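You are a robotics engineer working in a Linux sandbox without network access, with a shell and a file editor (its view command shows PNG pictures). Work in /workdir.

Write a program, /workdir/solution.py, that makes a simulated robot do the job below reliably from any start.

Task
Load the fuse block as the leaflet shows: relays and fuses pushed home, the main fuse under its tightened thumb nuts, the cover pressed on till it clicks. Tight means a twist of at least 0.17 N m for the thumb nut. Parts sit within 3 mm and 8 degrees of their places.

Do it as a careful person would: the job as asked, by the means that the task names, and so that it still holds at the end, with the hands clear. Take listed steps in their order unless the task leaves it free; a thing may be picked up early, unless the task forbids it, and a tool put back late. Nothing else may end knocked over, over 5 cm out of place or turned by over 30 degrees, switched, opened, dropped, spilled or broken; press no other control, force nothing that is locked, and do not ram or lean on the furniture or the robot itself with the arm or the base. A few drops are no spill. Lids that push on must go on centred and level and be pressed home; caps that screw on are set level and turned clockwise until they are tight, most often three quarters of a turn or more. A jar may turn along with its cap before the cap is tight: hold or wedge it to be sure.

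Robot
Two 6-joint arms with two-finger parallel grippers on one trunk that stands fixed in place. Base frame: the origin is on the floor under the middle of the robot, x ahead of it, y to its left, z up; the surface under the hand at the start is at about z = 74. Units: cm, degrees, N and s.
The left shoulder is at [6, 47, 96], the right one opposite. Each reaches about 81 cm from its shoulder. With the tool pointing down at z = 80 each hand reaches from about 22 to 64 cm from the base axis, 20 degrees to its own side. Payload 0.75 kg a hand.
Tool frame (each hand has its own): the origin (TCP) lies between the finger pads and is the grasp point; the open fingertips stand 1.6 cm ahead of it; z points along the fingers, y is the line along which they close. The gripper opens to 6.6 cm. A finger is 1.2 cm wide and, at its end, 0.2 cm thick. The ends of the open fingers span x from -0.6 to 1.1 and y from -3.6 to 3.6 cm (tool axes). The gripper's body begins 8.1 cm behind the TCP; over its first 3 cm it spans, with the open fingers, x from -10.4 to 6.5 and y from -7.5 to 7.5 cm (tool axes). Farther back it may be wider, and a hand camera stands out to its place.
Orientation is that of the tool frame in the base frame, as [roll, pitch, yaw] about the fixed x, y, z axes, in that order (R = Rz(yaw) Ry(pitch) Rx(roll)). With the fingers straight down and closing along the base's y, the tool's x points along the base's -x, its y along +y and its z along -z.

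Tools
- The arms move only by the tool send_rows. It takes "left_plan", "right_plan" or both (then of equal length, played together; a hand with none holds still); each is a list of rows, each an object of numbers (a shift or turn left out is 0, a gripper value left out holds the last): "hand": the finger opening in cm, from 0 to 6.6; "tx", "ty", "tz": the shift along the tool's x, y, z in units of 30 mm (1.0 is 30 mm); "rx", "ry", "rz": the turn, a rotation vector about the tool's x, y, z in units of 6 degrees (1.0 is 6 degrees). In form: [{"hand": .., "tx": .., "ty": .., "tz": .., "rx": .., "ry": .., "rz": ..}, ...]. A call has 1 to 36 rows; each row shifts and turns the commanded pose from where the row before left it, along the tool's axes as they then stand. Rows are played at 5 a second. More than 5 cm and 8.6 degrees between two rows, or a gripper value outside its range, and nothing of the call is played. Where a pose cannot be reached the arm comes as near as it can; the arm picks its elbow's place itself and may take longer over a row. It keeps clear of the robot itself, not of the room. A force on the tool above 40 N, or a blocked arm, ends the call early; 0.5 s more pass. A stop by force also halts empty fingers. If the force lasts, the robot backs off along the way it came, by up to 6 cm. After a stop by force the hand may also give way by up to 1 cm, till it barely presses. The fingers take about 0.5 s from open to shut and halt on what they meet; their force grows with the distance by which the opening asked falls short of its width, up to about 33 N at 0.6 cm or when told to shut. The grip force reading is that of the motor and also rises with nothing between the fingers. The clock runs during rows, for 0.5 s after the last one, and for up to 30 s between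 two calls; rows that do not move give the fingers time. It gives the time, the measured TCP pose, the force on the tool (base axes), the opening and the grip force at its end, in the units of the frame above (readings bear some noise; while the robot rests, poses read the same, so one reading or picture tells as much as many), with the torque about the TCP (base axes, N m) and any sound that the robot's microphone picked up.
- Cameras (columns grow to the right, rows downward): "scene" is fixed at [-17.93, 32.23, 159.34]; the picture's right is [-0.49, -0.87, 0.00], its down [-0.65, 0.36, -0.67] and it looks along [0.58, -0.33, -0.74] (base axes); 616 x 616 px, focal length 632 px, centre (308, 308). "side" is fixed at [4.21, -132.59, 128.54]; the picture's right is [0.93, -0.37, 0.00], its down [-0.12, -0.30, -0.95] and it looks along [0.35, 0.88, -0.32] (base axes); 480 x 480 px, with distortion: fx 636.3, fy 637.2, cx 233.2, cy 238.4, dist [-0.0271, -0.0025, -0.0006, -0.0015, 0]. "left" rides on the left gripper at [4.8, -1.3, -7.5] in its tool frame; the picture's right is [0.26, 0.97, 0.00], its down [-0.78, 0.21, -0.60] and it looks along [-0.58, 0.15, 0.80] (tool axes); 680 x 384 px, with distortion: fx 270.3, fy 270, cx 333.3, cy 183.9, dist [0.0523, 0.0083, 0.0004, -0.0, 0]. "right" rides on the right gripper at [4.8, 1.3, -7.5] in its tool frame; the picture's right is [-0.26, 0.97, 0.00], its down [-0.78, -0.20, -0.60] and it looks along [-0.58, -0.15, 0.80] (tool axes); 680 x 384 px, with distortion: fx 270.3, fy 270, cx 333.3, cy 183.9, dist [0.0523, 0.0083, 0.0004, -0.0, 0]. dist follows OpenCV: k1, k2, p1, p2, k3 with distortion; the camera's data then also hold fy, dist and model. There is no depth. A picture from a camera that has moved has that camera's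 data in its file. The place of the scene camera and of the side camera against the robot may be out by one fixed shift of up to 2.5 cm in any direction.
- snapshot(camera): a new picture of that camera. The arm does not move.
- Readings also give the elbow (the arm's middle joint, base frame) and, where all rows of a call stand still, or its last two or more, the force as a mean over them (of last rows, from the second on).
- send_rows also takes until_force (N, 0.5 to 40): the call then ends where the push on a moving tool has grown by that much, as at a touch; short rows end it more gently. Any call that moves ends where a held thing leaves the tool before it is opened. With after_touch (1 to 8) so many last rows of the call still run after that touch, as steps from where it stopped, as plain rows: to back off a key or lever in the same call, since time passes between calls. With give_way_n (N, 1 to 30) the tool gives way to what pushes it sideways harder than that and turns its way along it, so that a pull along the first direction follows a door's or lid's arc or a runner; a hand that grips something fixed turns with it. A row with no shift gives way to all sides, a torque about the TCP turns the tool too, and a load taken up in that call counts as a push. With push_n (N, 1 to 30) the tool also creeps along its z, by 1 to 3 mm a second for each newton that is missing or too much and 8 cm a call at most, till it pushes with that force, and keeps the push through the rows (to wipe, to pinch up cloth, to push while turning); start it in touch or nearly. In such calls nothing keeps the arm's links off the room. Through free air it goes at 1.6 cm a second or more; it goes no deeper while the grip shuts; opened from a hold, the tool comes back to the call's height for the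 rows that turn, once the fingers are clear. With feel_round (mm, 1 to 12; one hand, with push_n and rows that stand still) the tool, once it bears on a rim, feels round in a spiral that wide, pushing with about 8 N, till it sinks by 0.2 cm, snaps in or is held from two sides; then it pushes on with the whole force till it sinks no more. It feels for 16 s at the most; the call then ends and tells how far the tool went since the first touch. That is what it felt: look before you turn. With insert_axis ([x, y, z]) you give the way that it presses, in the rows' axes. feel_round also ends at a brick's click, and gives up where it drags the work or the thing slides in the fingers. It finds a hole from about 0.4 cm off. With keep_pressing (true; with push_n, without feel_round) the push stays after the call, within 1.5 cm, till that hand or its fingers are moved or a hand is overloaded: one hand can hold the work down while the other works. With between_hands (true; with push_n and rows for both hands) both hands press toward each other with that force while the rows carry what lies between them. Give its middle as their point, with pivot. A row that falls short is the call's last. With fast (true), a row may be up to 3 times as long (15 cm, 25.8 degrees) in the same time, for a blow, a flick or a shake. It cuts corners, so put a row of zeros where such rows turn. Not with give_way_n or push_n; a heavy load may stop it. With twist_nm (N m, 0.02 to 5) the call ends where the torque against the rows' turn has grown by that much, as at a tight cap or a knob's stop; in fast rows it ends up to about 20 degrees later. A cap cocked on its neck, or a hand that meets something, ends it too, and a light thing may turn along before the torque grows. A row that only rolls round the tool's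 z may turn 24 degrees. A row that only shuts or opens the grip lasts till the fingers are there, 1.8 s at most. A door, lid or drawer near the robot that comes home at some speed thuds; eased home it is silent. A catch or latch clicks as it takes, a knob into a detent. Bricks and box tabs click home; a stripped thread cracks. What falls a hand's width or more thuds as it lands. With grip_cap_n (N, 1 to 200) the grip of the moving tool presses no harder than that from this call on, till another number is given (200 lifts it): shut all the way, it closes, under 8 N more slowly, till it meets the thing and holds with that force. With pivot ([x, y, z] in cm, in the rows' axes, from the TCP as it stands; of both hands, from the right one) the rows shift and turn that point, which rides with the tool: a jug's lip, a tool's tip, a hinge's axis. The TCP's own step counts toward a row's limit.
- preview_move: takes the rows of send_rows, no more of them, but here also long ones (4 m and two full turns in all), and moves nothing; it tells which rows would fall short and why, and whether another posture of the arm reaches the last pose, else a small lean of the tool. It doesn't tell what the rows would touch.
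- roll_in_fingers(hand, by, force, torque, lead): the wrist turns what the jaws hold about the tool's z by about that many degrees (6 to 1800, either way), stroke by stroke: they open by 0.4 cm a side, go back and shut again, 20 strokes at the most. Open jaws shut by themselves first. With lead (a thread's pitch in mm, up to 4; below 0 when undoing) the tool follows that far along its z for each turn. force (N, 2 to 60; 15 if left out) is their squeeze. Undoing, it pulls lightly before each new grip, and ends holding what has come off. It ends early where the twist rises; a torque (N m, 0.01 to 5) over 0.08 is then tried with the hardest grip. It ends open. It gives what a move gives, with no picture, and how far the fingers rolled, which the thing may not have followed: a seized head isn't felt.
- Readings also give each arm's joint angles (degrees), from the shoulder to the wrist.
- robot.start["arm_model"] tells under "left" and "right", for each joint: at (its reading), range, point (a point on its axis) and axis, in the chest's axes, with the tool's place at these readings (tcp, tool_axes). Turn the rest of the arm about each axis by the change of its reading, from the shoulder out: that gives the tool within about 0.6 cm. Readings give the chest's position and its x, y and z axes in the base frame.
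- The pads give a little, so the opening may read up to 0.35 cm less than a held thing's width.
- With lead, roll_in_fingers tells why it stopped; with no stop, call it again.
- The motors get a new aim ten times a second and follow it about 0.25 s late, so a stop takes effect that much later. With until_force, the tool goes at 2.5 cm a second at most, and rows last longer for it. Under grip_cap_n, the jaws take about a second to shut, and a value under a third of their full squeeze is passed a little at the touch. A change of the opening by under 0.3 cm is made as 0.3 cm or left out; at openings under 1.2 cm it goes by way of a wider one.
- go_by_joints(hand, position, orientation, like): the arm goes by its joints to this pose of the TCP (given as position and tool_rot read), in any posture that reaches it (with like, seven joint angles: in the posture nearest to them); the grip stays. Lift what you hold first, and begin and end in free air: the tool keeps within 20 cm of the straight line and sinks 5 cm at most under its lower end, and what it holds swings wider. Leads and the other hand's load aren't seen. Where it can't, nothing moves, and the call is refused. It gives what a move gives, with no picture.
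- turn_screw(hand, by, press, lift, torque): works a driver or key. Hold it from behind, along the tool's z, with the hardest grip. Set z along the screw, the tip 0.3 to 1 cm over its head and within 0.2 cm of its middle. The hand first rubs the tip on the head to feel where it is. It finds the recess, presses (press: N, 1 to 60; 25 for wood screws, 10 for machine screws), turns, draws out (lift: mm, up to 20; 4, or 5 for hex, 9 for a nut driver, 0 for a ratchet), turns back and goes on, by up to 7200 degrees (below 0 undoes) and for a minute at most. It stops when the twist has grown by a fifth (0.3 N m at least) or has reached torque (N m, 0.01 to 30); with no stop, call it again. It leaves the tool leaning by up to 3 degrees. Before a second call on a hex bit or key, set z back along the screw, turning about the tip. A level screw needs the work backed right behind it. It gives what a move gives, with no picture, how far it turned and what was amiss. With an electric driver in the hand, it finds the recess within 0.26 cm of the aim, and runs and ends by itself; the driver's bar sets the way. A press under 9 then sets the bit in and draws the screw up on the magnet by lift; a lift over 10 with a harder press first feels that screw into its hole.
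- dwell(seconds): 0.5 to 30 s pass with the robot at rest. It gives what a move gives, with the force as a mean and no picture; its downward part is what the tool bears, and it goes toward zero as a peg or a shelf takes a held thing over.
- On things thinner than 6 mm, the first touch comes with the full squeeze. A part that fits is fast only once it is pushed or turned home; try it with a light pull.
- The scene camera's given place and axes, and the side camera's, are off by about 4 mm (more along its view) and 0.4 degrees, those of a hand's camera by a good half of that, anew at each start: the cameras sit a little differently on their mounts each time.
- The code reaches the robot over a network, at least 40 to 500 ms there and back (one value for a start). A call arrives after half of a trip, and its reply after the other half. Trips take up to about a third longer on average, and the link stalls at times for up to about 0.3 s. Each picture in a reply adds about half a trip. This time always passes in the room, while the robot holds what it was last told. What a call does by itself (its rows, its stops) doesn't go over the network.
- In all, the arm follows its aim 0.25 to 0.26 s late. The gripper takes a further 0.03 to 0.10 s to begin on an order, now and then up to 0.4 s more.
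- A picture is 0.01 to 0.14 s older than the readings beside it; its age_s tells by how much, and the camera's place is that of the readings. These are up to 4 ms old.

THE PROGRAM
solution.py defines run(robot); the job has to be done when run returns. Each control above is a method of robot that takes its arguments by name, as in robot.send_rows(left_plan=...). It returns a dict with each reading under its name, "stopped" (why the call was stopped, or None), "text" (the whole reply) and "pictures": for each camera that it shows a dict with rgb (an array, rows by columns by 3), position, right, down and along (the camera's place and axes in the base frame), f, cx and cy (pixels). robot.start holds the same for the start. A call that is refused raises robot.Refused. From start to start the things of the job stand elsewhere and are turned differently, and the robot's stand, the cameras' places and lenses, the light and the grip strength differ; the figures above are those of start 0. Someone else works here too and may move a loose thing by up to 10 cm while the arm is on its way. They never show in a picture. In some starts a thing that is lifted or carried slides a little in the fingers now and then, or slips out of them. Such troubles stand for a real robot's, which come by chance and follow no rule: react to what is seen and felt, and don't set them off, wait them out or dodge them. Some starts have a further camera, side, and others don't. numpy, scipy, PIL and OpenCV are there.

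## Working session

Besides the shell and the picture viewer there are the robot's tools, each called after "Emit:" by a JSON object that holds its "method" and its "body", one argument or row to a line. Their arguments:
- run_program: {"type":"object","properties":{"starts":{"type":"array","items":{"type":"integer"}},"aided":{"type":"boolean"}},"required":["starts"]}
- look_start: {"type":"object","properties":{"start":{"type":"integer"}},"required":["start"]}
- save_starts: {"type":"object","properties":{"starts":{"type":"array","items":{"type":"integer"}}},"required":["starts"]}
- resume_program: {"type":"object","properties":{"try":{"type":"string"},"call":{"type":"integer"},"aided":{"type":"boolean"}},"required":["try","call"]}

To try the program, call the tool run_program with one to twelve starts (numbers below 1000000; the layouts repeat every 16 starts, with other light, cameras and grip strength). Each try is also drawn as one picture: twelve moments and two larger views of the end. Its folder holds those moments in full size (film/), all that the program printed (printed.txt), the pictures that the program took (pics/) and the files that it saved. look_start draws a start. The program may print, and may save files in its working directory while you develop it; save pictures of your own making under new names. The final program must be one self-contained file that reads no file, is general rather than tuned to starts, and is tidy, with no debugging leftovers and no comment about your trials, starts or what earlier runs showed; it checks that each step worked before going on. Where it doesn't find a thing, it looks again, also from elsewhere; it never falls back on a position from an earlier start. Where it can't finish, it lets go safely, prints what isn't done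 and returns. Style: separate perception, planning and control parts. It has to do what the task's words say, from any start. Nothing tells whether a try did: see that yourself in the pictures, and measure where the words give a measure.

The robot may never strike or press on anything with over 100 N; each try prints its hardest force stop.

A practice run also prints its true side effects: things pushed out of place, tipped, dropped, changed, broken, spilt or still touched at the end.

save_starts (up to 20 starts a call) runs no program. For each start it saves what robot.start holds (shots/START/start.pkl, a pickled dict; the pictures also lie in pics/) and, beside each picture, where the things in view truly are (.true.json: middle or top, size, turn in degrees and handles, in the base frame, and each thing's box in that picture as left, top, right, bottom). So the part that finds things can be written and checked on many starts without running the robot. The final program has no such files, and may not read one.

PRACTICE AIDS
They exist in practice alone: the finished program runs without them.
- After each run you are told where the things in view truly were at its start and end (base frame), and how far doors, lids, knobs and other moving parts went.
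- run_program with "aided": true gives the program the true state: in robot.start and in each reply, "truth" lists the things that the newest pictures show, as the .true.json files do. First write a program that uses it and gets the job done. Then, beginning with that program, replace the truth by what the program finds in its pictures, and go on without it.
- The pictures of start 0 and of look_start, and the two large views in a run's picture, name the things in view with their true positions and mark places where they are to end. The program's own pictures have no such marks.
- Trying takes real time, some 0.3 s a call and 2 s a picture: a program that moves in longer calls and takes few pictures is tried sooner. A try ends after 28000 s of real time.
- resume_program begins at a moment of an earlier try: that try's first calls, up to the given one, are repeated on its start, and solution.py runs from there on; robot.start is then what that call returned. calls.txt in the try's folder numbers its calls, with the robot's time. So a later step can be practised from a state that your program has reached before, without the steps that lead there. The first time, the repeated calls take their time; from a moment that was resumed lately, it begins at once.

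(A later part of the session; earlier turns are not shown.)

View /tmp/a.png

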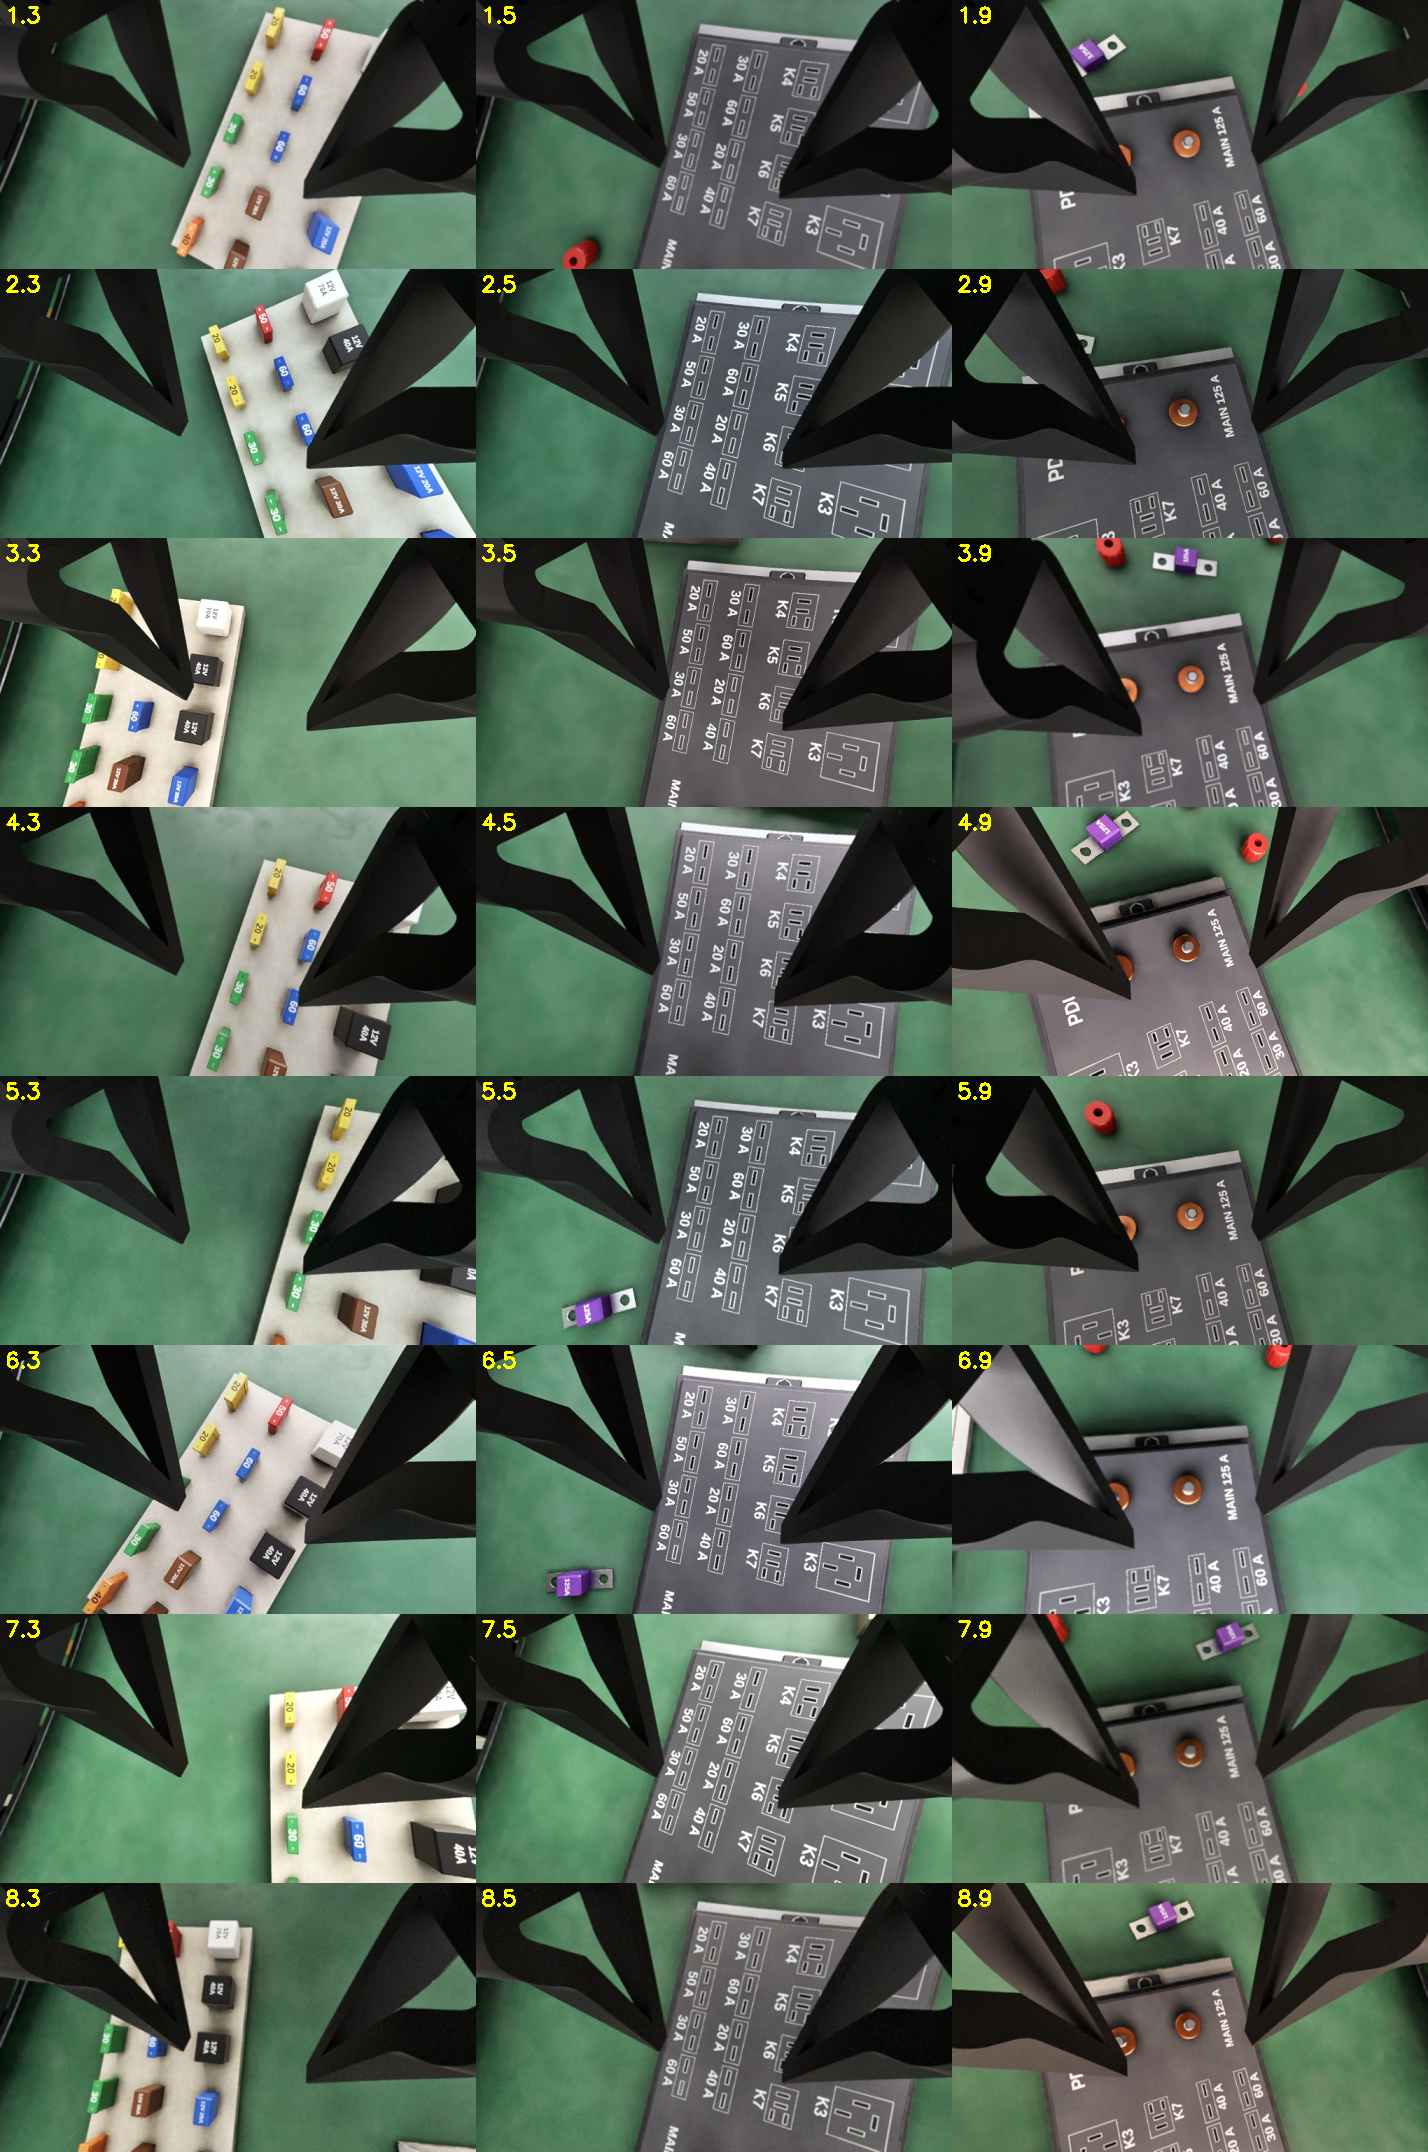

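View /tmp/b.png

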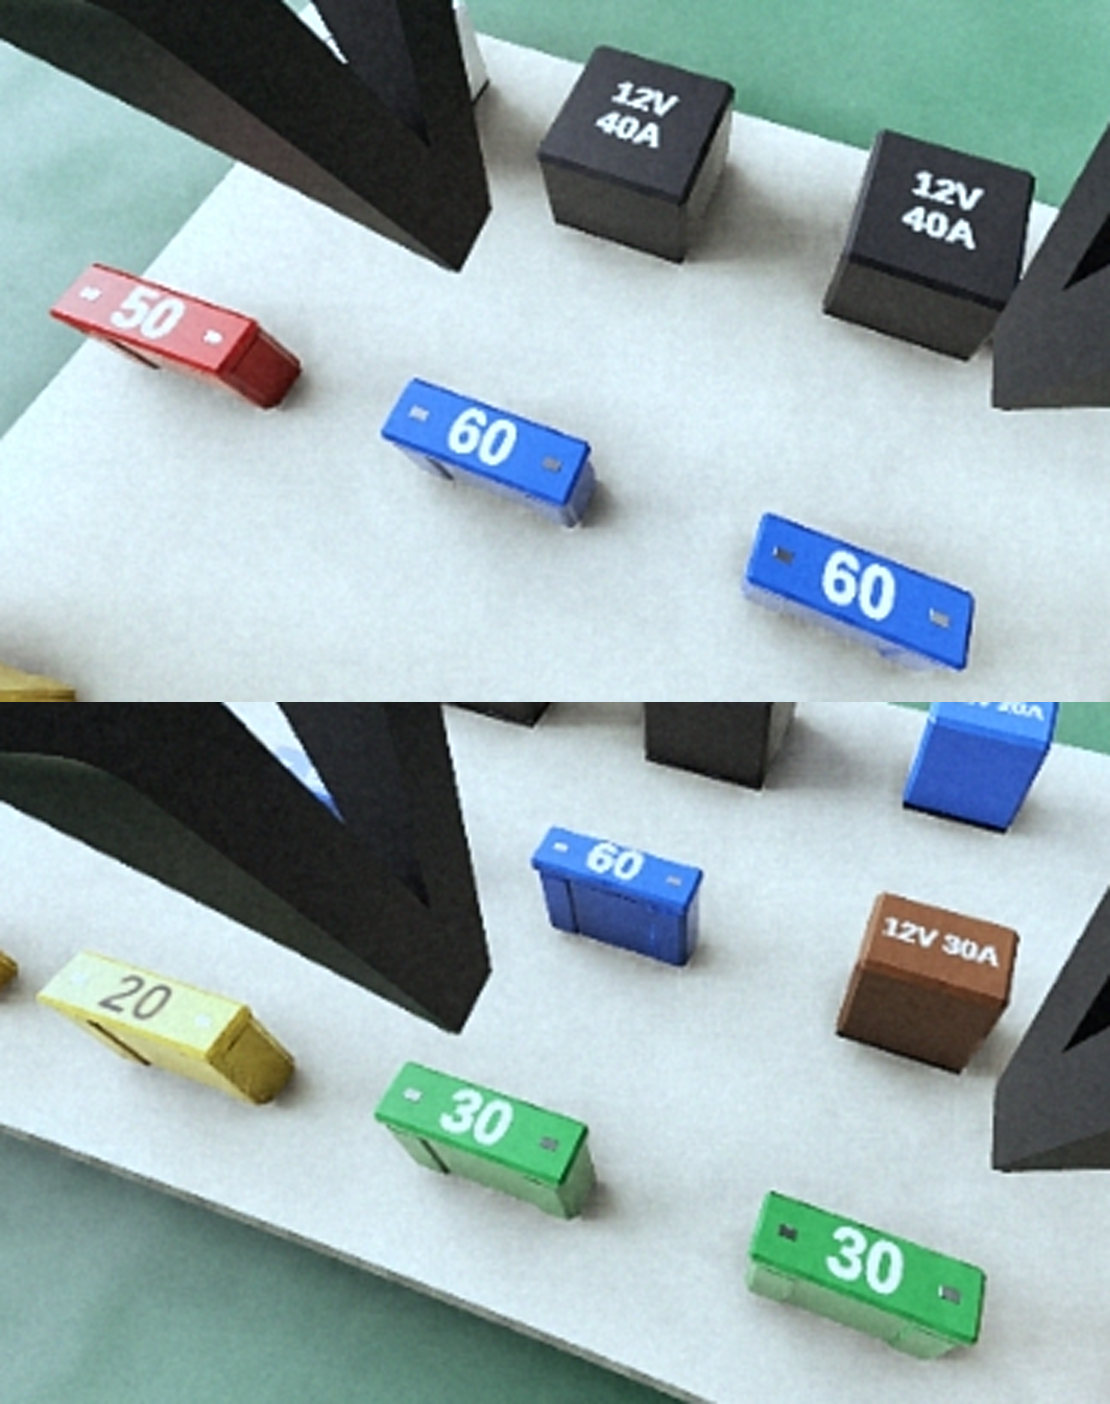

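```bash
cd /workdir; cat > dev/font.py <<'EOF'
import numpy as np, cv2, pickle, sys
from scipy.optimize import least_squares
G={
'0':[[(28,64),(17,60),(12,48),(11,34),(12,20),(17,9),(28,5),(39,9),(44,20),(45,34),(44,48),(39,60),(28,64)]],
'1':[[(12,53),(29,63),(30,5)],[(12,5),(47,5)]],
'2':[[(11,52),(16,62),(28,65),(39,61),(43,50),(37,38),(18,22),(10,6),(46,6)]],
'3':[[(11,53),(17,62),(28,64),(39,60),(42,51),(37,40),(25,36),(39,31),(45,20),(40,8),(28,4),(15,8),(10,16)]],
'4':[[(39,6),(39,63),(35,63),(7,21),(49,19)]],
'5':[[(44,63),(14,63),(12,35),(29,41),(41,36),(45,23),(40,9),(28,4),(16,7),(11,14)]],
'6':[[(43,57),(32,65),(19,61),(12,48),(11,30),(15,11),(28,4),(41,10),(45,22),(41,35),(30,40),(15,33)]],
'7':[[(10,63),(45,63),(30,38),(24,20),(23,6)]],
'A':[[(10,6),(33,63),(39,63),(62,6)],[(20,23),(52,23)]],
'K':[[(14,6),(14,63)],[(58,63),(17,22)],[(34,37),(61,6)]],
'M':[[(13,6),(13,63),(20,63),(41,6),(63,63),(70,63),(70,6)]],
'I':[[(14,6),(14,63)]],
'N':[[(13,6),(13,63),(18,63),(54,6),(59,6),(59,63)]],
'P':[[(14,6),(14,63),(40,63),(52,58),(56,47),(52,35),(40,30),(14,30)]],
'D':[[(14,6),(14,63),(36,63),(53,56),(61,35),(54,14),(38,6),(14,6)]],
'U':[[(13,63),(13,25),(19,10),(36,5),(53,10),(59,25),(59,63)]],
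'V':[[(10,63),(31,6),(36,6),(57,63)]],
}
ADV={' ':27.8,'K':72.2,'A':72.2,'M':83.3,'I':27.8,'N':72.2,'P':66.7,'D':72.2,'U':72.2,'V':66.7}
def dist(X,Y,strokes):
    D=np.full(X.shape,1e3)
    for s in strokes:
        s=np.array(s,float)
        for a,b in zip(s[:-1],s[1:]):
            d=b-a; t=np.clip(((X-a[0])*d[0]+(Y-a[1])*d[1])/(d@d+1e-9),0,1)
            D=np.minimum(D,np.hypot(X-a[0]-t*d[0],Y-a[1]-t*d[1]))
    return D
def layout(text):
    x=0; out=[]
    for i,c in enumerate(text):
        if c=='A' and i and text[i-1]==' ': x-=KERN
        if c!=' ': out.append((c,x))
        x+=ADV.get(c,55.6)
    return out,x
KERN=0
if __name__=='__main__':
    M=np.load('/tmp/mosaic.npy'); res=0.0125
    labels=[(f'K{k+1}',3.0,8.3-4.6*k) for k in range(3)]+[(f'K{k+4}',-0.8,8.6-3.4*k) for k in range(4)]
    for x,row in ((-4.26,'30 60 20 40'),(-7.46,'20 50 30 60')):
        labels+=[(t+' A',x,8.6-3.4*k) for k,t in enumerate(row.split())]
    crops={}
    for t,x,y in labels:
        lay,w=layout(t)
        xs=np.arange(x+0.80,x-0.15,-2*res); ys=np.arange(y+w/200+0.05,y-w/200-0.05,-2*res)
        X,Y=np.meshgrid(xs,ys,indexing='ij')
        I=cv2.remap(M.astype(np.float32),((12-Y)/res).astype(np.float32),((8.5-X)/res).astype(np.float32),cv2.INTER_LINEAR)
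        lo,hi=np.percentile(I,20),np.percentile(I,95); I=np.clip((I-lo)/(hi-lo),0,1)
        def f(p):
            U=(p[1]-Y)*100/p[2]+w/2; V=(X-p[0])*100/p[2]
            D=np.min([dist(U-o+(p[3] if c=='A' else 0)-p[3]/2*('A' in t),V,G[c]) for c,o in lay],0)
            return np.r_[(1/(1+np.exp((D-6.7)/1.2))-I).ravel(),p[3]*0.01]
        r=least_squares(f,[x,y,1.0,0],x_scale=[.01,.01,.01,1])
        print(t,np.round(r.x-[x,y,0,0],3),round(np.sqrt((r.fun**2).mean()),3))
        p=r.x
        for c,o in lay:
            U=(p[1]-Y)*100/p[2]+w/2-o+(p[3] if c=='A' else 0)-p[3]/2*('A' in t); V=(X-p[0])*100/p[2]
            m=(U>1)&(U<ADV.get(c,55.6)-1)
            crops.setdefault(c,[]).append((U[m],V[m],I[m]))
    for c,cr in crops.items():
        U,V,I=[np.concatenate(a) for a in zip(*cr)]
        x0=np.concatenate([np.ravel(s) for s in G[c]]).astype(float)
        def un(x):
            out=[];i=0
            for s in G[c]: out.append(x[i:i+2*len(s)].reshape(-1,2)); i+=2*len(s)
            return out
        f=lambda x: np.r_[(1/(1+np.exp((dist(U,V,un(x))-6.7)/1.2))-I)/np.sqrt(len(cr)),0.08*(x-x0)]
        r=least_squares(f,x0)
        G[c]=[[tuple(int(round(v)) for v in p) for p in s] for s in un(r.x)]
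        print(c,round(np.sqrt((f(x0)**2).mean()*len(cr)),3),round(np.sqrt((r.fun**2).mean()*len(cr)),3))
    for c in G: print(f"    '{c}': '"+' / '.join(' '.join(f'{a},{b}' for a,b in s) for s in G[c])+"',")
    # line profiles
    def prof(name,x0,x1,y0,y1,axis):
        A=M[int((8.5-x1)/res):int((8.5-x0)/res),int((12-y1)/res):int((12-y0)/res)].mean(axis)
        c=(8.5-res*(int((8.5-x1)/res)+np.arange(len(A)))) if axis==1 else (12-res*(int((12-y1)/res)+np.arange(len(A))))
        pk=[i for i in range(3,len(A)-3) if A[i]==A[i-3:i+4].max() and A[i]>np.median(A)+35]
        print(name,[(round(c[i],3),int(A[i])) for i in pk],int(np.median(A)),int(A.min()))
    prof('K2 y',5.2,5.6,2.0,5.4,0); prof('K2 y2',6.18,6.25,2.0,5.4,0); prof('K2 x',3.75,7.1,3.66,3.74,1)
    prof('K5 y',0.9,1.1,3.7,6.7,0); prof('K5 y2',1.42,1.48,3.7,6.7,0); prof('K5 x',0,2.1,4.3,4.6,1); prof('K5 x2',0,2.1,5.86,5.94,1)
    prof('F y',-2.84,-2.76,3.55,6.85,0); prof('F x',-3.5,-2.1,5.8,6.3,1)
EOF
python3 dev/font.py | sed 's/np.float64//g'
```

```text
K1 [0.014 0.042 1.049 0.   ] 0.126
K2 [0.017 0.034 1.027 0.   ] 0.123
K3 [ 0.018 -0.002  1.033  0.   ] 0.13
K4 [0.032 0.042 1.04  0.   ] 0.122
K5 [0.037 0.041 1.024 0.   ] 0.123
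K6 [0.024 0.02  1.021 0.   ] 0.128
K7 [0.017 0.002 1.051 0.   ] 0.121
30 A [0.013 0.023 1.018 7.088] 0.111
60 A [0.012 0.015 1.019 6.821] 0.092
20 A [0.013 0.008 1.013 6.826] 0.102
40 A [8.000e-03 5.000e-03 1.021e+00 7.270e+00] 0.095
20 A [0.013 0.016 1.009 6.057] 0.101
50 A [0.013 0.011 1.014 6.544] 0.098
30 A [1.500e-02 6.000e-03 1.018e+00 7.227e+00] 0.111
60 A [0.013 0.01  1.019 7.541] 0.104
K 0.145 0.112
1 0.108 0.099
2 0.118 0.084
3 0.13 0.093
4 0.104 0.088
5 0.116 0.095
6 0.118 0.09
7 0.102 0.06
0 0.12 0.091
A 0.093 0.073
    '0': '25,65 16,61 11,48 11,34 11,20 17,8 28,4 38,8 43,20 44,34 43,48 39,61 30,64',
    '1': '11,54 30,62 30,5 / 11,5 46,5',
    '2': '11,55 18,62 29,65 41,61 44,48 39,38 18,20 9,7 46,6',
    '3': '11,55 18,62 28,65 40,61 45,52 36,37 25,35 38,33 46,20 41,7 29,4 16,7 10,14',
    '4': '40,5 40,62 33,62 6,20 49,19',
    '5': '43,63 13,63 12,36 31,40 42,36 47,21 41,9 30,4 17,7 11,13',
    '6': '43,59 33,65 20,62 12,50 10,30 16,10 29,4 42,8 46,22 42,36 29,38 15,33',
    '7': '9,63 45,62 31,37 23,20 20,6',
    'A': '11,5 32,63 40,63 61,5 / 20,23 52,23',
    'K': '16,5 15,63 / 59,64 13,22 / 34,37 62,4',
    'M': '13,6 13,63 20,63 41,6 63,63 70,63 70,6',
    'I': '14,6 14,63',
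    'N': '13,6 13,63 18,63 54,6 59,6 59,63',
    'P': '14,6 14,63 40,63 52,58 56,47 52,35 40,30 14,30',
    'D': '14,6 14,63 36,63 53,56 61,35 54,14 38,6 14,6',
    'U': '13,63 13,25 19,10 36,5 53,10 59,25 59,63',
    'V': '10,63 31,6 36,6 57,63',
K2 y [((5.2), 213), ((4.688), 214), ((4.4), 220), ((3.0), 217), ((2.725), 218), ((2.188), 219)] 133 16
K2 y2 [((5.2), 222), ((4.112), 232), ((3.287), 234), ((2.2), 211)] 134 22
K2 x [((6.925), 224), ((6.35), 229), ((6.075), 231), ((4.975), 225), ((4.15), 217), ((3.912), 204)] 131 19
K5 y [((6.45), 200), ((6.038), 209), ((5.762), 208), ((5.337), 222), ((5.075), 224), ((3.95), 210)] 118 1
K5 y2 [((6.45), 202), ((4.8), 211), ((4.112), 210), ((3.95), 206)] 122 9
K5 x [((1.875), 208), ((1.587), 216), ((1.312), 227), ((0.688), 225), ((0.412), 210), ((0.137), 201)] 120 4
K5 x2 [((1.862), 201), ((1.412), 210), ((0.587), 205), ((0.137), 209)] 118 1
F y [((6.75), 211), ((6.525), 211), ((5.525), 222), ((5.2), 119), ((5.05), 118), ((4.875), 215), ((3.875), 210), ((3.637), 202)] 17 5
F x [((-2.275), 202), ((-2.663), 226), ((-2.938), 226), ((-3.35), 208)] 121 7
```

```bash
cd /workdir; mkdir -p src; cat > src/a_geometry.py <<'EOF'
import cv2
import numpy as np
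from scipy.spatial.transform import Rotation

# ======================================================================================
# Geometry: poses are 4 x 4 matrices, lengths are in cm, angles in degrees
# ======================================================================================

UP = np.array([0.0, 0.0, 1.0])


def frame(rot=None, pos=None):
    pose = np.eye(4)
    if rot is not None:
        pose[:3, :3] = rot
    if pos is not None:
        pose[:3, 3] = pos
    return pose


def shift(x=0.0, y=0.0, z=0.0):
    return frame(pos=(x, y, z))


def turn(axis, degrees):
    return frame(Rotation.from_euler(axis, degrees, degrees=True).as_matrix())


def inv(pose):
    rot = pose[:3, :3].T
    return frame(rot, -rot @ pose[:3, 3])


def carry(pose, points):
    return np.asarray(points, float) @ pose[:3, :3].T + pose[:3, 3]


def from_step(step):
    """The pose made of a shift and a rotation vector."""
    return frame(Rotation.from_rotvec(step[3:], degrees=True).as_matrix(), step[:3])


def to_step(pose):
    return np.r_[pose[:3, 3], Rotation.from_matrix(pose[:3, :3]).as_rotvec(degrees=True)]


def heading(pose):
    return np.degrees(np.arctan2(pose[1, 0] - pose[0, 1], pose[0, 0] + pose[1, 1]))


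def upright(pose):
    return frame(turn("z", heading(pose))[:3, :3], pose[:3, 3])


def wrap(angle, period=360.0):
    return (angle + period / 2) % period - period / 2


def norm(vector):
    return float(np.linalg.norm(vector))


def fit(residuals, count, rounds=6):
    """Gauss-Newton from zero; gives the solution and its covariance."""
    x = np.zeros(count)
    for _ in range(rounds):
        now = residuals(x)
        slope = np.column_stack([(residuals(x + d) - now) / 1e-4 for d in np.eye(count) * 1e-4])
        spread = np.linalg.inv(slope.T @ slope + 1e-9 * np.eye(count))
        step = -spread @ slope.T @ now
        x = x + step
        if norm(step) < 2e-3:
            break
    return x, spread


EOF
cat > src/b_print.py <<'EOF'
# Centre lines of the printed letters, in hundredths of the type size.
STROKES = {
    "0": "28,64 16,61 11,48 11,20 17,8 28,4 38,8 44,20 44,48 39,61 28,64",
    "1": "11,54 30,62 30,5 / 11,5 46,5",
    "2": "11,55 18,62 29,65 41,61 44,48 39,38 18,20 9,7 46,6",
    "3": "11,55 18,62 28,65 40,61 45,52 36,37 25,35 38,33 46,20 41,7 29,4 16,7 10,14",
    "4": "40,5 40,62 33,62 6,20 49,19",
    "5": "43,63 13,63 12,36 31,40 42,36 47,21 41,9 30,4 17,7 11,13",
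    "6": "43,59 33,65 20,62 12,50 10,30 16,10 29,4 42,8 46,22 42,36 29,38 15,33",
    "7": "9,63 45,62 31,37 23,20 20,6",
    "A": "11,5 32,63 40,63 61,5 / 20,23 52,23",
    "D": "14,6 14,63 36,63 53,56 61,35 54,14 38,6 14,6",
    "I": "14,6 14,63",
    "K": "14,5 14,63 / 58,64 14,22 / 33,37 61,4",
    "M": "13,6 13,63 20,63 41,6 63,63 70,63 70,6",
    "N": "13,6 13,63 18,63 54,6 59,6 59,63",
    "P": "14,6 14,63 40,63 52,58 56,47 52,35 40,30 14,30",
    "U": "13,63 13,25 19,10 36,5 53,10 59,25 59,63",
    "V": "10,63 31,6 36,6 57,63",
}
ADVANCE = {" ": 27.8, "I": 27.8, "M": 83.3, "P": 66.7, "V": 66.7, **dict.fromkeys("ADKNU", 72.2)}


class Drawing:
    """What is printed on a level face, seen from above with x up and y to the left."""

    FINE = 4

    def __init__(self, half, height, res, ground=0.3):
        self.height, self.res = height, res
        self.middle = np.round(np.array(half) / res).astype(int)
        self.canvas = np.full((2 * self.middle + 1) * self.FINE, ground, np.float32)
        self.marks = []
        self._blurred = {}

    def _corners(self, points):
        cells = (self.middle - np.array(points) / self.res + 0.5) * self.FINE - 0.5
        return np.round(cells[:, ::-1] * 16).astype(np.int32)

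    def box(self, x, y, half_x, half_y, shade):
        trim = 0.5 * self.res / self.FINE
        signs = np.array([(1, 1), (1, -1), (-1, -1), (-1, 1)])
        corners = self._corners((x, y) + signs * (half_x - trim, half_y - trim))
        cv2.fillConvexPoly(self.canvas, corners, shade, cv2.LINE_8, 4)

    def text(self, words, x, y, size, shade=1.0):
        """Writes words centred on (x, y); gives each letter's middle and half size."""
        widths = [ADVANCE.get(c, 55.6) - 5.5 * (words[i:i + 2] == " A") for i, c in enumerate(words)]
        unit, letters = size / 100, []
        left = y + sum(widths) * unit / 2
        for letter, width in zip(words, widths):
            if letter != " ":
                for stroke in STROKES[letter].split("/"):
                    line = np.array([p.split(",") for p in stroke.split()], float)
                    points = np.c_[x + (line[:, 1] - 34.4) * unit, left - line[:, 0] * unit]
                    thick = max(1, round(13.0 * unit / self.res * self.FINE))
                    cv2.polylines(self.canvas, [self._corners(points)], False, shade, thick, cv2.LINE_8, 4)
                letters.append((x, left - width * unit / 2, 0.45 * size, max(width, 50) * unit / 2 + 0.04))
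            left -= width * unit
        return letters

    def picture(self, blur):
        key = round(max(blur / self.res, 0.5) * 2) / 2
        if key not in self._blurred:
            small = cv2.resize(self.canvas, None, fx=1 / self.FINE, fy=1 / self.FINE, interpolation=cv2.INTER_AREA)
            self._blurred[key] = cv2.GaussianBlur(small, (0, 0), key)
        return self._blurred[key]


EOF
cat > src/c_shot.py <<'EOF'
class Shot:
    """A picture with its camera; `pose` is the camera in the room frame."""

    def __init__(self, picture):
        self.rgb = np.ascontiguousarray(picture["rgb"])
        self.grey = cv2.cvtColor(self.rgb, cv2.COLOR_RGB2GRAY).astype(np.float32)
        self.focal = np.array([picture["f"], picture.get("fy", picture["f"])], float)
        self.centre = np.array([picture["cx"], picture["cy"]], float)
        self.dist = np.array(picture.get("dist", np.zeros(5)), float)
        axes = np.column_stack([picture["right"], picture["down"], picture["along"]])
        self.pose = frame(Rotation.from_matrix(axes).as_matrix(), picture["position"])

    def pixels(self, points):
        """Where points given in the camera's frame appear."""
        depth = np.maximum(points[..., 2], 1e-3)
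        x, y = np.clip(points[..., 0] / depth, -3, 3), np.clip(points[..., 1] / depth, -3, 3)
        k1, k2, p1, p2, k3 = self.dist
        r2 = x * x + y * y
        gain = 1 + r2 * (k1 + r2 * (k2 + r2 * k3))
        u = x * gain + 2 * p1 * x * y + p2 * (r2 + 2 * x * x)
        v = y * gain + p1 * (r2 + 2 * y * y) + 2 * p2 * x * y
        return np.stack([u, v], -1) * self.focal + self.centre

    def rays(self, pixels):
        matrix = np.array([[self.focal[0], 0, self.centre[0]], [0, self.focal[1], self.centre[1]], [0, 0, 1]])
        flat = cv2.undistortPoints(np.array(pixels, float).reshape(-1, 1, 2), matrix, self.dist).reshape(-1, 2)
        return np.c_[flat, np.ones(len(flat))]

    def inside(self, pixels, margin=2):
        size = np.array(self.grey.shape[::-1])
        return ((pixels >= margin) & (pixels <= size - 1 - margin)).all(-1)

    def sample(self, image, points):
        where = self.pixels(points).astype(np.float32)
        return cv2.remap(image, where[..., 0], where[..., 1], cv2.INTER_LINEAR, borderMode=cv2.BORDER_REPLICATE)

    def from_above(self, image, seen, middle, height, res):
        """The plane z = height of a thing whose pose in the camera is `seen`, as if seen from above."""
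        x, y = np.meshgrid(*[(m - np.arange(2 * m + 1)) * res for m in middle], indexing="ij")
        points = carry(seen, np.stack([x, y, np.full_like(x, height)], -1))
        return self.sample(image, points), self.inside(self.pixels(points))


def peak(scores):
    """The highest score and its place, between cells."""
    _, best, _, (col, row) = cv2.minMaxLoc(scores)
    if not (0 < row < scores.shape[0] - 1 and 0 < col < scores.shape[1] - 1):
        return -1.0, np.array([row, col], float)
    near = scores[row - 1:row + 2, col - 1:col + 2].astype(float)
    slope = np.array([near[2, 1] - near[0, 1], near[1, 2] - near[1, 0]]) / 2
    cross = (near[2, 2] - near[2, 0] - near[0, 2] + near[0, 0]) / 4
    bend = np.array([[near[2, 1] + near[0, 1] - 2 * best, cross], [cross, near[1, 2] + near[1, 0] - 2 * best]])
    return best, np.array([row, col]) + np.clip(-np.linalg.pinv(bend) @ slope, -1, 1)


def match_marks(shot, seen, drawing, reach, least=0.7):
    """Finds a drawing's marks within `reach` of where `seen` puts them: (point, pixel, score) each."""
    res, pad = drawing.res, int(np.ceil(reach / drawing.res)) + 1
    view, valid = shot.from_above(shot.grey, seen, drawing.middle + pad, drawing.height, res)
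    found = []
    for x, y, half_x, half_y in drawing.marks:
        cell = np.round(np.array([x, y]) / res).astype(int)
        point = np.r_[cell * res, drawing.height]
        (r0, c0), size = drawing.middle - cell, np.round(np.array([half_x, half_y]) / res).astype(int)
        r0, c0, r1, c1 = r0 - size[0], c0 - size[1], r0 + size[0] + 1, c0 + size[1] + 1
        if min(r0, c0) < 0 or not valid[r0 + pad:r1 + pad, c0 + pad:c1 + pad].all():
            continue
        pattern = drawing.picture(0.9 * norm(carry(seen, point)) / shot.focal[0])[r0:r1, c0:c1]
        window = view[r0:r1 + 2 * pad, c0:c1 + 2 * pad]
        score, place = peak(cv2.matchTemplate(window, pattern, cv2.TM_CCOEFF_NORMED))
        if score >= least:
            moved = point + np.r_[(pad - place) * res, 0.0]
            found.append((point, shot.pixels(carry(seen, moved)), score))
    return found


def solve_pose(shot, seen, points, pixels, slack, noise=0.35):
    """The pose near `seen` that puts points on pixels; `slack` is how far it may shift and turn."""
    def misses(step):
        return shot.pixels(carry(seen @ from_step(step), points)) - pixels

    step, weights = np.zeros(6), np.ones(len(points))
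    for scale in (12.0, 6.0, 3.0, 2.0, 2.0):
        start = step
        more, spread = fit(lambda d: np.r_[(misses(start + d) * weights[:, None]).ravel() / noise,
                                           (start + d) / slack], 6, rounds=2)
        step = start + more
        errors = np.linalg.norm(misses(step), axis=1)
        weights = 1 / (1 + (errors / (scale * noise)) ** 2)
    return seen @ from_step(step), spread, errors


EOF
cat > dev/blk.py <<'EOF'
for f in ('a_geometry','b_print','c_shot'): exec(open(f'/workdir/src/{f}.py').read())
def block_drawing():
    d = Drawing((7.8, 10.6), 0.0, 0.04)
    def socket(x, y, half, slots, label, below):
        d.box(x, y, half[0] + 0.022, half[1] + 0.022, 1.0)
        d.box(x, y, half[0] - 0.022, half[1] - 0.022, 0.3)
        for dx, dy, hx, hy in slots:
            d.box(x + dx, y + dy, hx + 0.035, hy + 0.035, 1.0)
            d.box(x + dx, y + dy, hx - 0.04, hy - 0.04, 0.0)
            d.marks.append((x + dx, y + dy, hx + 0.2, hy + 0.2))
        d.marks += d.text(label, x - below, y + 0.015, 1.02)
    L = [(0.81, 0, .138, .412), (0, .84, .412, .138), (0, -.84, .412, .138), (-.83, 0, .412, .138)]
    S = [(0, .7, .412, .138), (0, 0, .412, .138), (.45, -.745, .138, .345), (-.45, -.745, .138, .345)]
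    F = [(0, .82, .138, .5), (0, -.82, .138, .5)]
    for k in range(3): socket(5.41, 8.31 - 4.61 * k, (1.5, 1.5), L, f'K{k+1}', 2.045)
    for k in range(4): socket(1.0, 8.6 - 3.4 * k, (.868, 1.25), S, f'K{k+4}', 1.425)
    for x, row in ((-2.8, '30 60 20 40'), (-6.0, '20 50 30 60')):
        for k, t in enumerate(row.split()): socket(x, 8.6 - 3.4 * k, (.54, 1.555), F, t + ' A', 1.097)
    return d
def bandpass(im, res):
    g = cv2.GaussianBlur(im, (0, 0), 0.08 / res) - cv2.GaussianBlur(im, (0, 0), 0.3 / res)
    return g / np.sqrt(cv2.GaussianBlur(g * g, (0, 0), 0.6 / res) + (0.3 * g.std()) ** 2)
def search(shot, seen, d, reach=4.0, yaws=range(-9, 10, 3), lifts=(0,)):
    res = 0.1
    full = d.picture(0.02)
    mid = np.floor(d.middle * d.res / res).astype(int)
    r, c = np.meshgrid(*[d.middle[i] + (np.arange(2 * mid[i] + 1) - mid[i]) * res / d.res for i in (0, 1)], indexing='ij')
    T = bandpass(cv2.remap(d.picture(0.05), c.astype(np.float32), r.astype(np.float32), cv2.INTER_LINEAR), res)
    pad = int(reach / res); best = (-9, None)
    for yaw in yaws:
      for lift in lifts:
        s = seen @ shift(z=lift) @ turn('z', yaw)
        v, ok = shot.from_above(cv2.GaussianBlur(shot.grey,(0,0),0.6), s, mid + pad, d.height, res)
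        sc = cv2.matchTemplate(bandpass(v, res) * ok, T, cv2.TM_CCORR) / (T * T).sum()
        p, at = peak(sc)
        if p > best[0]: best = (p, s @ shift(*((pad - at) * res)))
    return best
def track(shot, seen, d, reaches=(0.5, 0.25, 0.12), slack=np.array([1, 1, 1, 5, 5, 5.])):
    for reach in reaches:
        f = match_marks(shot, seen, d, reach, 0.6 if reach > 0.2 else 0.72)
        if len(f) < 4: return None, 0, 0, None
        P, U, S = map(np.array, zip(*f))
        seen, spread, err = solve_pose(shot, seen, P, U, slack)
    return seen, (err < 1).sum(), np.median(err), spread
if __name__ == '__main__':
    import pickle, time
    np.set_printoptions(precision=2,suppress=True,linewidth=200,sign=' ',floatmode='fixed')
    d = block_drawing(); B = shift(47.5, -4, 78); out=[]
    for s in range(0, 9):
        if s == 0: L = pickle.load(open('runs/004_start0/log.pkl', 'rb')); ids = [5, 6, 9, 12, 13, 14, 15, 16, 25]
        else: L = pickle.load(open(f'runs/005_start{s}/log.pkl', 'rb'))['log']; ids = [0, 4, 5, 8, 9, 10]
        for i in ids:
            t=time.time()
            sh = Shot(L[i]['pic']); h = L[i]['cam']
            sc, seen = search(sh, inv(sh.pose) @ B, d)
            if h == 'scene':
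                print(s, i, h, round(sc, 2), to_step(sh.pose @ seen)); continue
            seen, n, e, spread = track(sh, seen, d)
            if seen is None: print(s, i, 'lost', sc); continue
            tool = frame(Rotation.from_euler('xyz', L[i]['r'][h + '_tool_rot'], degrees=True).as_matrix(), L[i]['r'][h + '_position'])
            true = B @ inv(seen) @ inv(sh.pose) @ tool
            print(s, i, h[0], round(sc, 2), n, round(e, 2), 'dp', true[:3, 3] - tool[:3, 3], 'dR', to_step(true @ inv(tool))[3:], 'sd', np.sqrt(np.diag(spread))[[0,2,3,4,5]], round(time.time()-t,2))
            out.append((s,i,sh,seen,n))
    pickle.dump([(s,i,L,seen,n) for s,i,L,seen,n in [(a,b,None,c,n) for a,b,_,c,n in out]],open('/tmp/seen.pkl','wb'))
EOF
python3 dev/blk.py
```

```text
0 5 l 0.26 44 0.15 dp [-0.48  0.14 -0.37] dR [-2.77  2.52  3.52] sd [ 0.01  0.02  0.14  0.18  0.05] 0.21
0 6 l 0.6 70 0.11 dp [-0.27  0.05  0.21] dR [-2.90  2.41  3.39] sd [ 0.00  0.02  0.23  0.19  0.04] 0.18
0 9 l 0.5 71 0.1 dp [-0.10  0.10  0.13] dR [-2.78  2.38  3.82] sd [ 0.00  0.01  0.16  0.13  0.03] 0.18
0 12 l 0.24 66 0.14 dp [-0.11  0.10  0.24] dR [-2.86  2.28  3.68] sd [ 0.00  0.01  0.11  0.09  0.03] 0.18
0 13 l 0.43 68 0.15 dp [-0.02  0.16  0.26] dR [-2.81  2.54  3.61] sd [ 0.00  0.01  0.09  0.08  0.03] 0.18
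0 14 l 0.35 62 0.14 dp [ 0.14  0.14  0.17] dR [-2.57  2.52  4.16] sd [ 0.00  0.01  0.07  0.07  0.02] 0.18
0 15 l 0.26 52 0.15 dp [ 0.14  0.14  0.14] dR [-2.48  2.58  4.30] sd [ 0.00  0.01  0.11  0.09  0.03] 0.17
0 16 l 0.29 46 0.18 dp [ 0.21  0.15  0.16] dR [-2.38  2.31  4.55] sd [ 0.00  0.01  0.16  0.10  0.03] 0.17
0 25 r 0.14 16 0.18 dp [-0.60  0.27 -0.40] dR [ 2.00 -0.89  2.12] sd [ 0.01  0.03  0.17  0.23  0.07] 0.16
1 0 scene 0.68 [49.13 -4.03 78.00  0.00  0.00  0.00]
1 4 l 0.48 65 0.12 dp [-0.33 -0.09  0.36] dR [-1.32  1.93  2.07] sd [ 0.00  0.01  0.22  0.18  0.04] 0.18
1 5 l 0.43 64 0.15 dp [-0.22 -0.09  0.36] dR [-1.28  2.01  2.20] sd [ 0.00  0.01  0.11  0.09  0.02] 0.18
1 8 r 0.19 18 0.13 dp [-0.33 -0.08 -0.54] dR [-0.22  0.47 -0.36] sd [ 0.01  0.08  0.84  0.77  0.28] 0.15
1 9 r 0.18 20 0.12 dp [-0.29  0.01 -0.50] dR [-0.35  0.66 -0.27] sd [ 0.01  0.04  0.44  0.37  0.12] 0.15
1 10 r 0.11 6 0.48 dp [ 2.39  3.53  0.05] dR [-2.88 -1.64 -1.86] sd [ 0.04  0.16  0.86  0.99  0.27] 0.17
2 0 scene 0.53 [48.39 -5.19 78.00  0.00  0.00  0.00]
2 4 l 0.26 37 0.09 dp [-0.48 -3.53 -0.68] dR [ 0.72  2.06  0.72] sd [ 0.01  0.04  0.43  0.42  0.06] 0.18
2 5 l 0.21 36 0.11 dp [-0.46 -3.55 -0.69] dR [ 0.72  2.12  0.72] sd [ 0.00  0.02  0.21  0.18  0.05] 0.18
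2 8 r 0.06 4 0.39 dp [-0.31  1.08  0.20] dR [ -8.62 -11.68  -1.88] sd [ 0.05  0.43  4.19  4.25  1.12] 0.14
2 9 r 0.06 5 0.14 dp [ 2.51  3.56 -1.22] dR [-3.92  0.82 -0.06] sd [ 0.10  0.24  1.41  1.90  0.59] 0.15
2 10 r 0.07 11 0.18 dp [-0.30  0.04 -0.61] dR [-3.96 -2.37 -1.35] sd [ 0.02  0.06  0.54  0.54  0.09] 0.16
3 0 scene 0.21 [47.10 -4.28 78.00  0.00  0.00  0.00]
3 4 l 0.42 68 0.11 dp [-0.22 -0.11  0.29] dR [-1.52 -1.04 -1.86] sd [ 0.00  0.01  0.21  0.18  0.03] 0.18
3 5 l 0.38 66 0.15 dp [-0.13 -0.14  0.26] dR [-1.40 -0.99 -1.72] sd [ 0.00  0.01  0.10  0.09  0.02] 0.18
3 8 r 0.23 19 0.17 dp [-0.26 -0.21 -0.14] dR [-0.84 -2.60  1.36] sd [ 0.01  0.04  0.89  0.52  0.20] 0.14
3 9 r 0.21 24 0.2 dp [-0.34 -0.28 -0.19] dR [-0.51 -2.70  1.44] sd [ 0.01  0.02  0.43  0.22  0.08] 0.15
3 10 r 0.17 16 0.17 dp [-0.70  0.45 -0.09] dR [ 0.10 -1.56  2.29] sd [ 0.01  0.03  0.18  0.14  0.06] 0.16
4 0 scene 0.07 [50.59 -4.42 78.00  0.00  0.00  0.00]
4 4 l 0.57 71 0.11 dp [-0.33 -0.48 -0.26] dR [-0.37 -3.94 -2.80] sd [ 0.00  0.01  0.18  0.16  0.03] 0.17
4 5 l 0.43 65 0.14 dp [-0.30 -0.46 -0.28] dR [-0.39 -3.85 -2.89] sd [ 0.00  0.01  0.09  0.09  0.02] 0.17
4 8 r 0.22 25 0.1 dp [-0.20 -0.09 -0.30] dR [ 2.17  2.43 -6.05] sd [ 0.01  0.06  0.46  0.48  0.18] 0.14
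4 9 r 0.2 25 0.09 dp [-0.09 -0.14 -0.30] dR [ 1.80  2.45 -6.33] sd [ 0.01  0.03  0.28  0.31  0.10] 0.14
4 10 r 0.15 15 0.2 dp [-0.78 -0.11 -0.62] dR [ 1.53  0.49 -6.16] sd [ 0.02  0.05  0.35  0.40  0.08] 0.14
5 0 scene 0.26 [47.35 -0.84 78.00  0.00  0.00  0.00]
5 4 l 0.26 67 0.12 dp [-0.98 -0.44 -0.70] dR [ 2.72 -2.14 -1.51] sd [ 0.00  0.01  0.19  0.16  0.03] 0.17
5 5 l 0.22 33 0.13 dp [-1.05 -3.87 -0.69] dR [ 2.69 -1.83 -1.90] sd [ 0.00  0.02  0.24  0.18  0.05] 0.16
5 8 r 0.16 19 0.17 dp [-0.31 -0.16 -0.36] dR [-0.88 -2.43  0.74] sd [ 0.01  0.04  0.88  0.50  0.19] 0.13
5 9 r 0.13 24 0.19 dp [-0.33 -0.17 -0.40] dR [-0.83 -2.47  0.85] sd [ 0.01  0.02  0.43  0.22  0.08] 0.14
5 10 r 0.17 18 0.16 dp [-0.67  0.26 -0.34] dR [ 0.08 -1.82  1.71] sd [ 0.01  0.03  0.16  0.16  0.06] 0.15
6 0 scene 0.62 [48.75 -2.36 78.00  0.00  0.00  0.00]
6 4 l 0.4 72 0.11 dp [-0.11 -0.23 -0.31] dR [-1.53 -2.10 -1.53] sd [ 0.00  0.01  0.19  0.16  0.03] 0.17
6 5 l 0.29 68 0.13 dp [-0.05 -0.22 -0.30] dR [-1.36 -2.04 -1.44] sd [ 0.00  0.01  0.10  0.09  0.02] 0.17
6 8 r 0.07 14 0.07 dp [-0.72 -0.28 -1.44] dR [-1.62 -3.41  5.90] sd [ 0.01  0.10  1.49  1.04  0.39] 0.13
6 9 r 0.06 18 0.18 dp [-0.87 -0.13 -1.39] dR [-1.33 -3.56  6.15] sd [ 0.01  0.03  0.92  0.22  0.09] 0.14
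6 10 r 0.06 18 0.19 dp [-0.14  0.24 -0.79] dR [-2.08 -1.64  6.32] sd [ 0.01  0.02  0.11  0.10  0.05] 0.15
7 0 scene 0.49 [44.25 -2.66 78.00  0.00  0.00  0.00]
7 4 l 0.37 69 0.11 dp [ 0.16  0.41 -0.32] dR [-0.00  4.75  4.53] sd [ 0.00  0.01  0.19  0.15  0.03] 0.17
7 5 l 0.32 64 0.15 dp [ 0.29  0.48 -0.35] dR [ 0.06  4.82  4.69] sd [ 0.00  0.01  0.10  0.09  0.03] 0.17
7 8 r 0.16 20 0.17 dp [-0.22  0.09 -0.66] dR [-0.91 -4.02  0.62] sd [ 0.01  0.04  0.85  0.49  0.18] 0.14
7 9 r 0.13 22 0.15 dp [-0.27  0.03 -0.70] dR [-0.62 -4.03  0.82] sd [ 0.01  0.02  0.43  0.24  0.09] 0.14
7 10 r 0.14 18 0.19 dp [-0.59  0.88 -0.60] dR [ 0.57 -3.21  2.25] sd [ 0.01  0.02  0.17  0.14  0.06] 0.16
8 0 scene 0.58 [48.35 -5.19 78.00  0.00  0.00  0.00]
8 4 l 0.5 70 0.11 dp [-0.62 -0.05  0.06] dR [-0.86  0.37  1.10] sd [ 0.00  0.01  0.20  0.16  0.03] 0.17
8 5 l 0.45 64 0.15 dp [-0.55 -0.10  0.06] dR [-0.78  0.42  1.16] sd [ 0.00  0.01  0.10  0.09  0.02] 0.17
8 8 r 0.19 28 0.13 dp [-0.17 -0.24  0.15] dR [ 3.09  0.68 -1.54] sd [ 0.01  0.03  0.47  0.38  0.15] 0.14
8 9 r 0.17 24 0.14 dp [-0.02 -0.23  0.16] dR [ 2.79  0.77 -1.90] sd [ 0.01  0.02  0.35  0.24  0.09] 0.14
8 10 r 0.13 19 0.16 dp [-0.67 -0.54 -0.32] dR [ 2.82  2.05 -1.22] sd [ 0.01  0.03  0.17  0.16  0.06] 0.16
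```

```bash
cd /workdir; cat > dev/tops.py <<'EOF'
exec(open('/workdir/dev/blk.py').read().split("if __name__")[0])
import pickle, sys; sys.path.insert(0,'dev')
from viz import sheet
np.set_printoptions(precision=3,suppress=True,linewidth=200,sign=' ')
ROWS=[['W','K','K','b','b'],['50','60','60','n','n'],['20','20','30','30','40']]
def tray_truth(things):
    P=np.array([t['centre'] for t in things if t['name']!='main fuse']); yaw=[t['yaw'] for t in things if t['name']!='main fuse'][0]-90
    return P,yaw
import json
G=[]
for s in range(16):
    th={}
    for c in('scene','left','side','right'):
        for t in json.load(open(f'shots/{s}/pics/000_{c}.true.json'))['things']: th[tuple(t['centre'])]=t
    P,yaw=tray_truth(list(th.values()))
    if len(P)<15: continue
    Q=carry(turn('z',-yaw),P-P.mean(0))
    Q=np.array(sorted(Q,key=lambda q:(-round(q[0]/5),-q[1])))
    a=np.polyfit(Q[:,1],Q[:,0]-np.repeat(Q[:,0].reshape(3,5).mean(1),5),1)[0]
    Q=carry(turn('z',np.degrees(a)),Q); G.append(Q)
    print(s,P.mean(0)[:2],round(yaw-np.degrees(a),2),end='; ')
    G[-1]=Q
G=np.array(G); print(); print(G.mean(0)[:,:2].T, G.std(0)[:,:2].max())
EOF
python3 dev/tops.py
```

```text
0 [ 41.613  29.033] 0.52; 1 [ 47.2   31.46] -7.17; 2 [ 49.167  30.76 ] 32.24; 3 [ 34.453  25.473] 1.56; 4 [ 49.54  27.22] -9.14; 5 [ 54.307  30.9  ] -8.3; 6 [ 42.173  27.98 ] -21.05; 7 [ 54.147  27.18 ] 17.18; 8 [ 35.6   27.74] 8.72; 9 [ 39.133  26.293] 6.62; 10 [ 42.547  27.72 ] 4.03; 11 [ 46.487  25.887] 3.44; 12 [ 43.12   31.047] 23.83; 13 [ 40.9    29.133] 27.03; 14 [ 38.707  28.367] 5.14; 15 [ 49.74   29.713] 9.48; 
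[[  5.464   5.467   5.462   5.456   5.476  -0.325  -0.338  -0.324  -0.34   -0.327  -5.126  -5.14   -5.138  -5.132  -5.135]
 [ 10.997   5.488   0.006  -5.505 -11.006  11.003   5.493   0.009  -5.497 -10.995  10.99    5.511   0.007  -5.513 -10.989]] 0.03119120142844947
```

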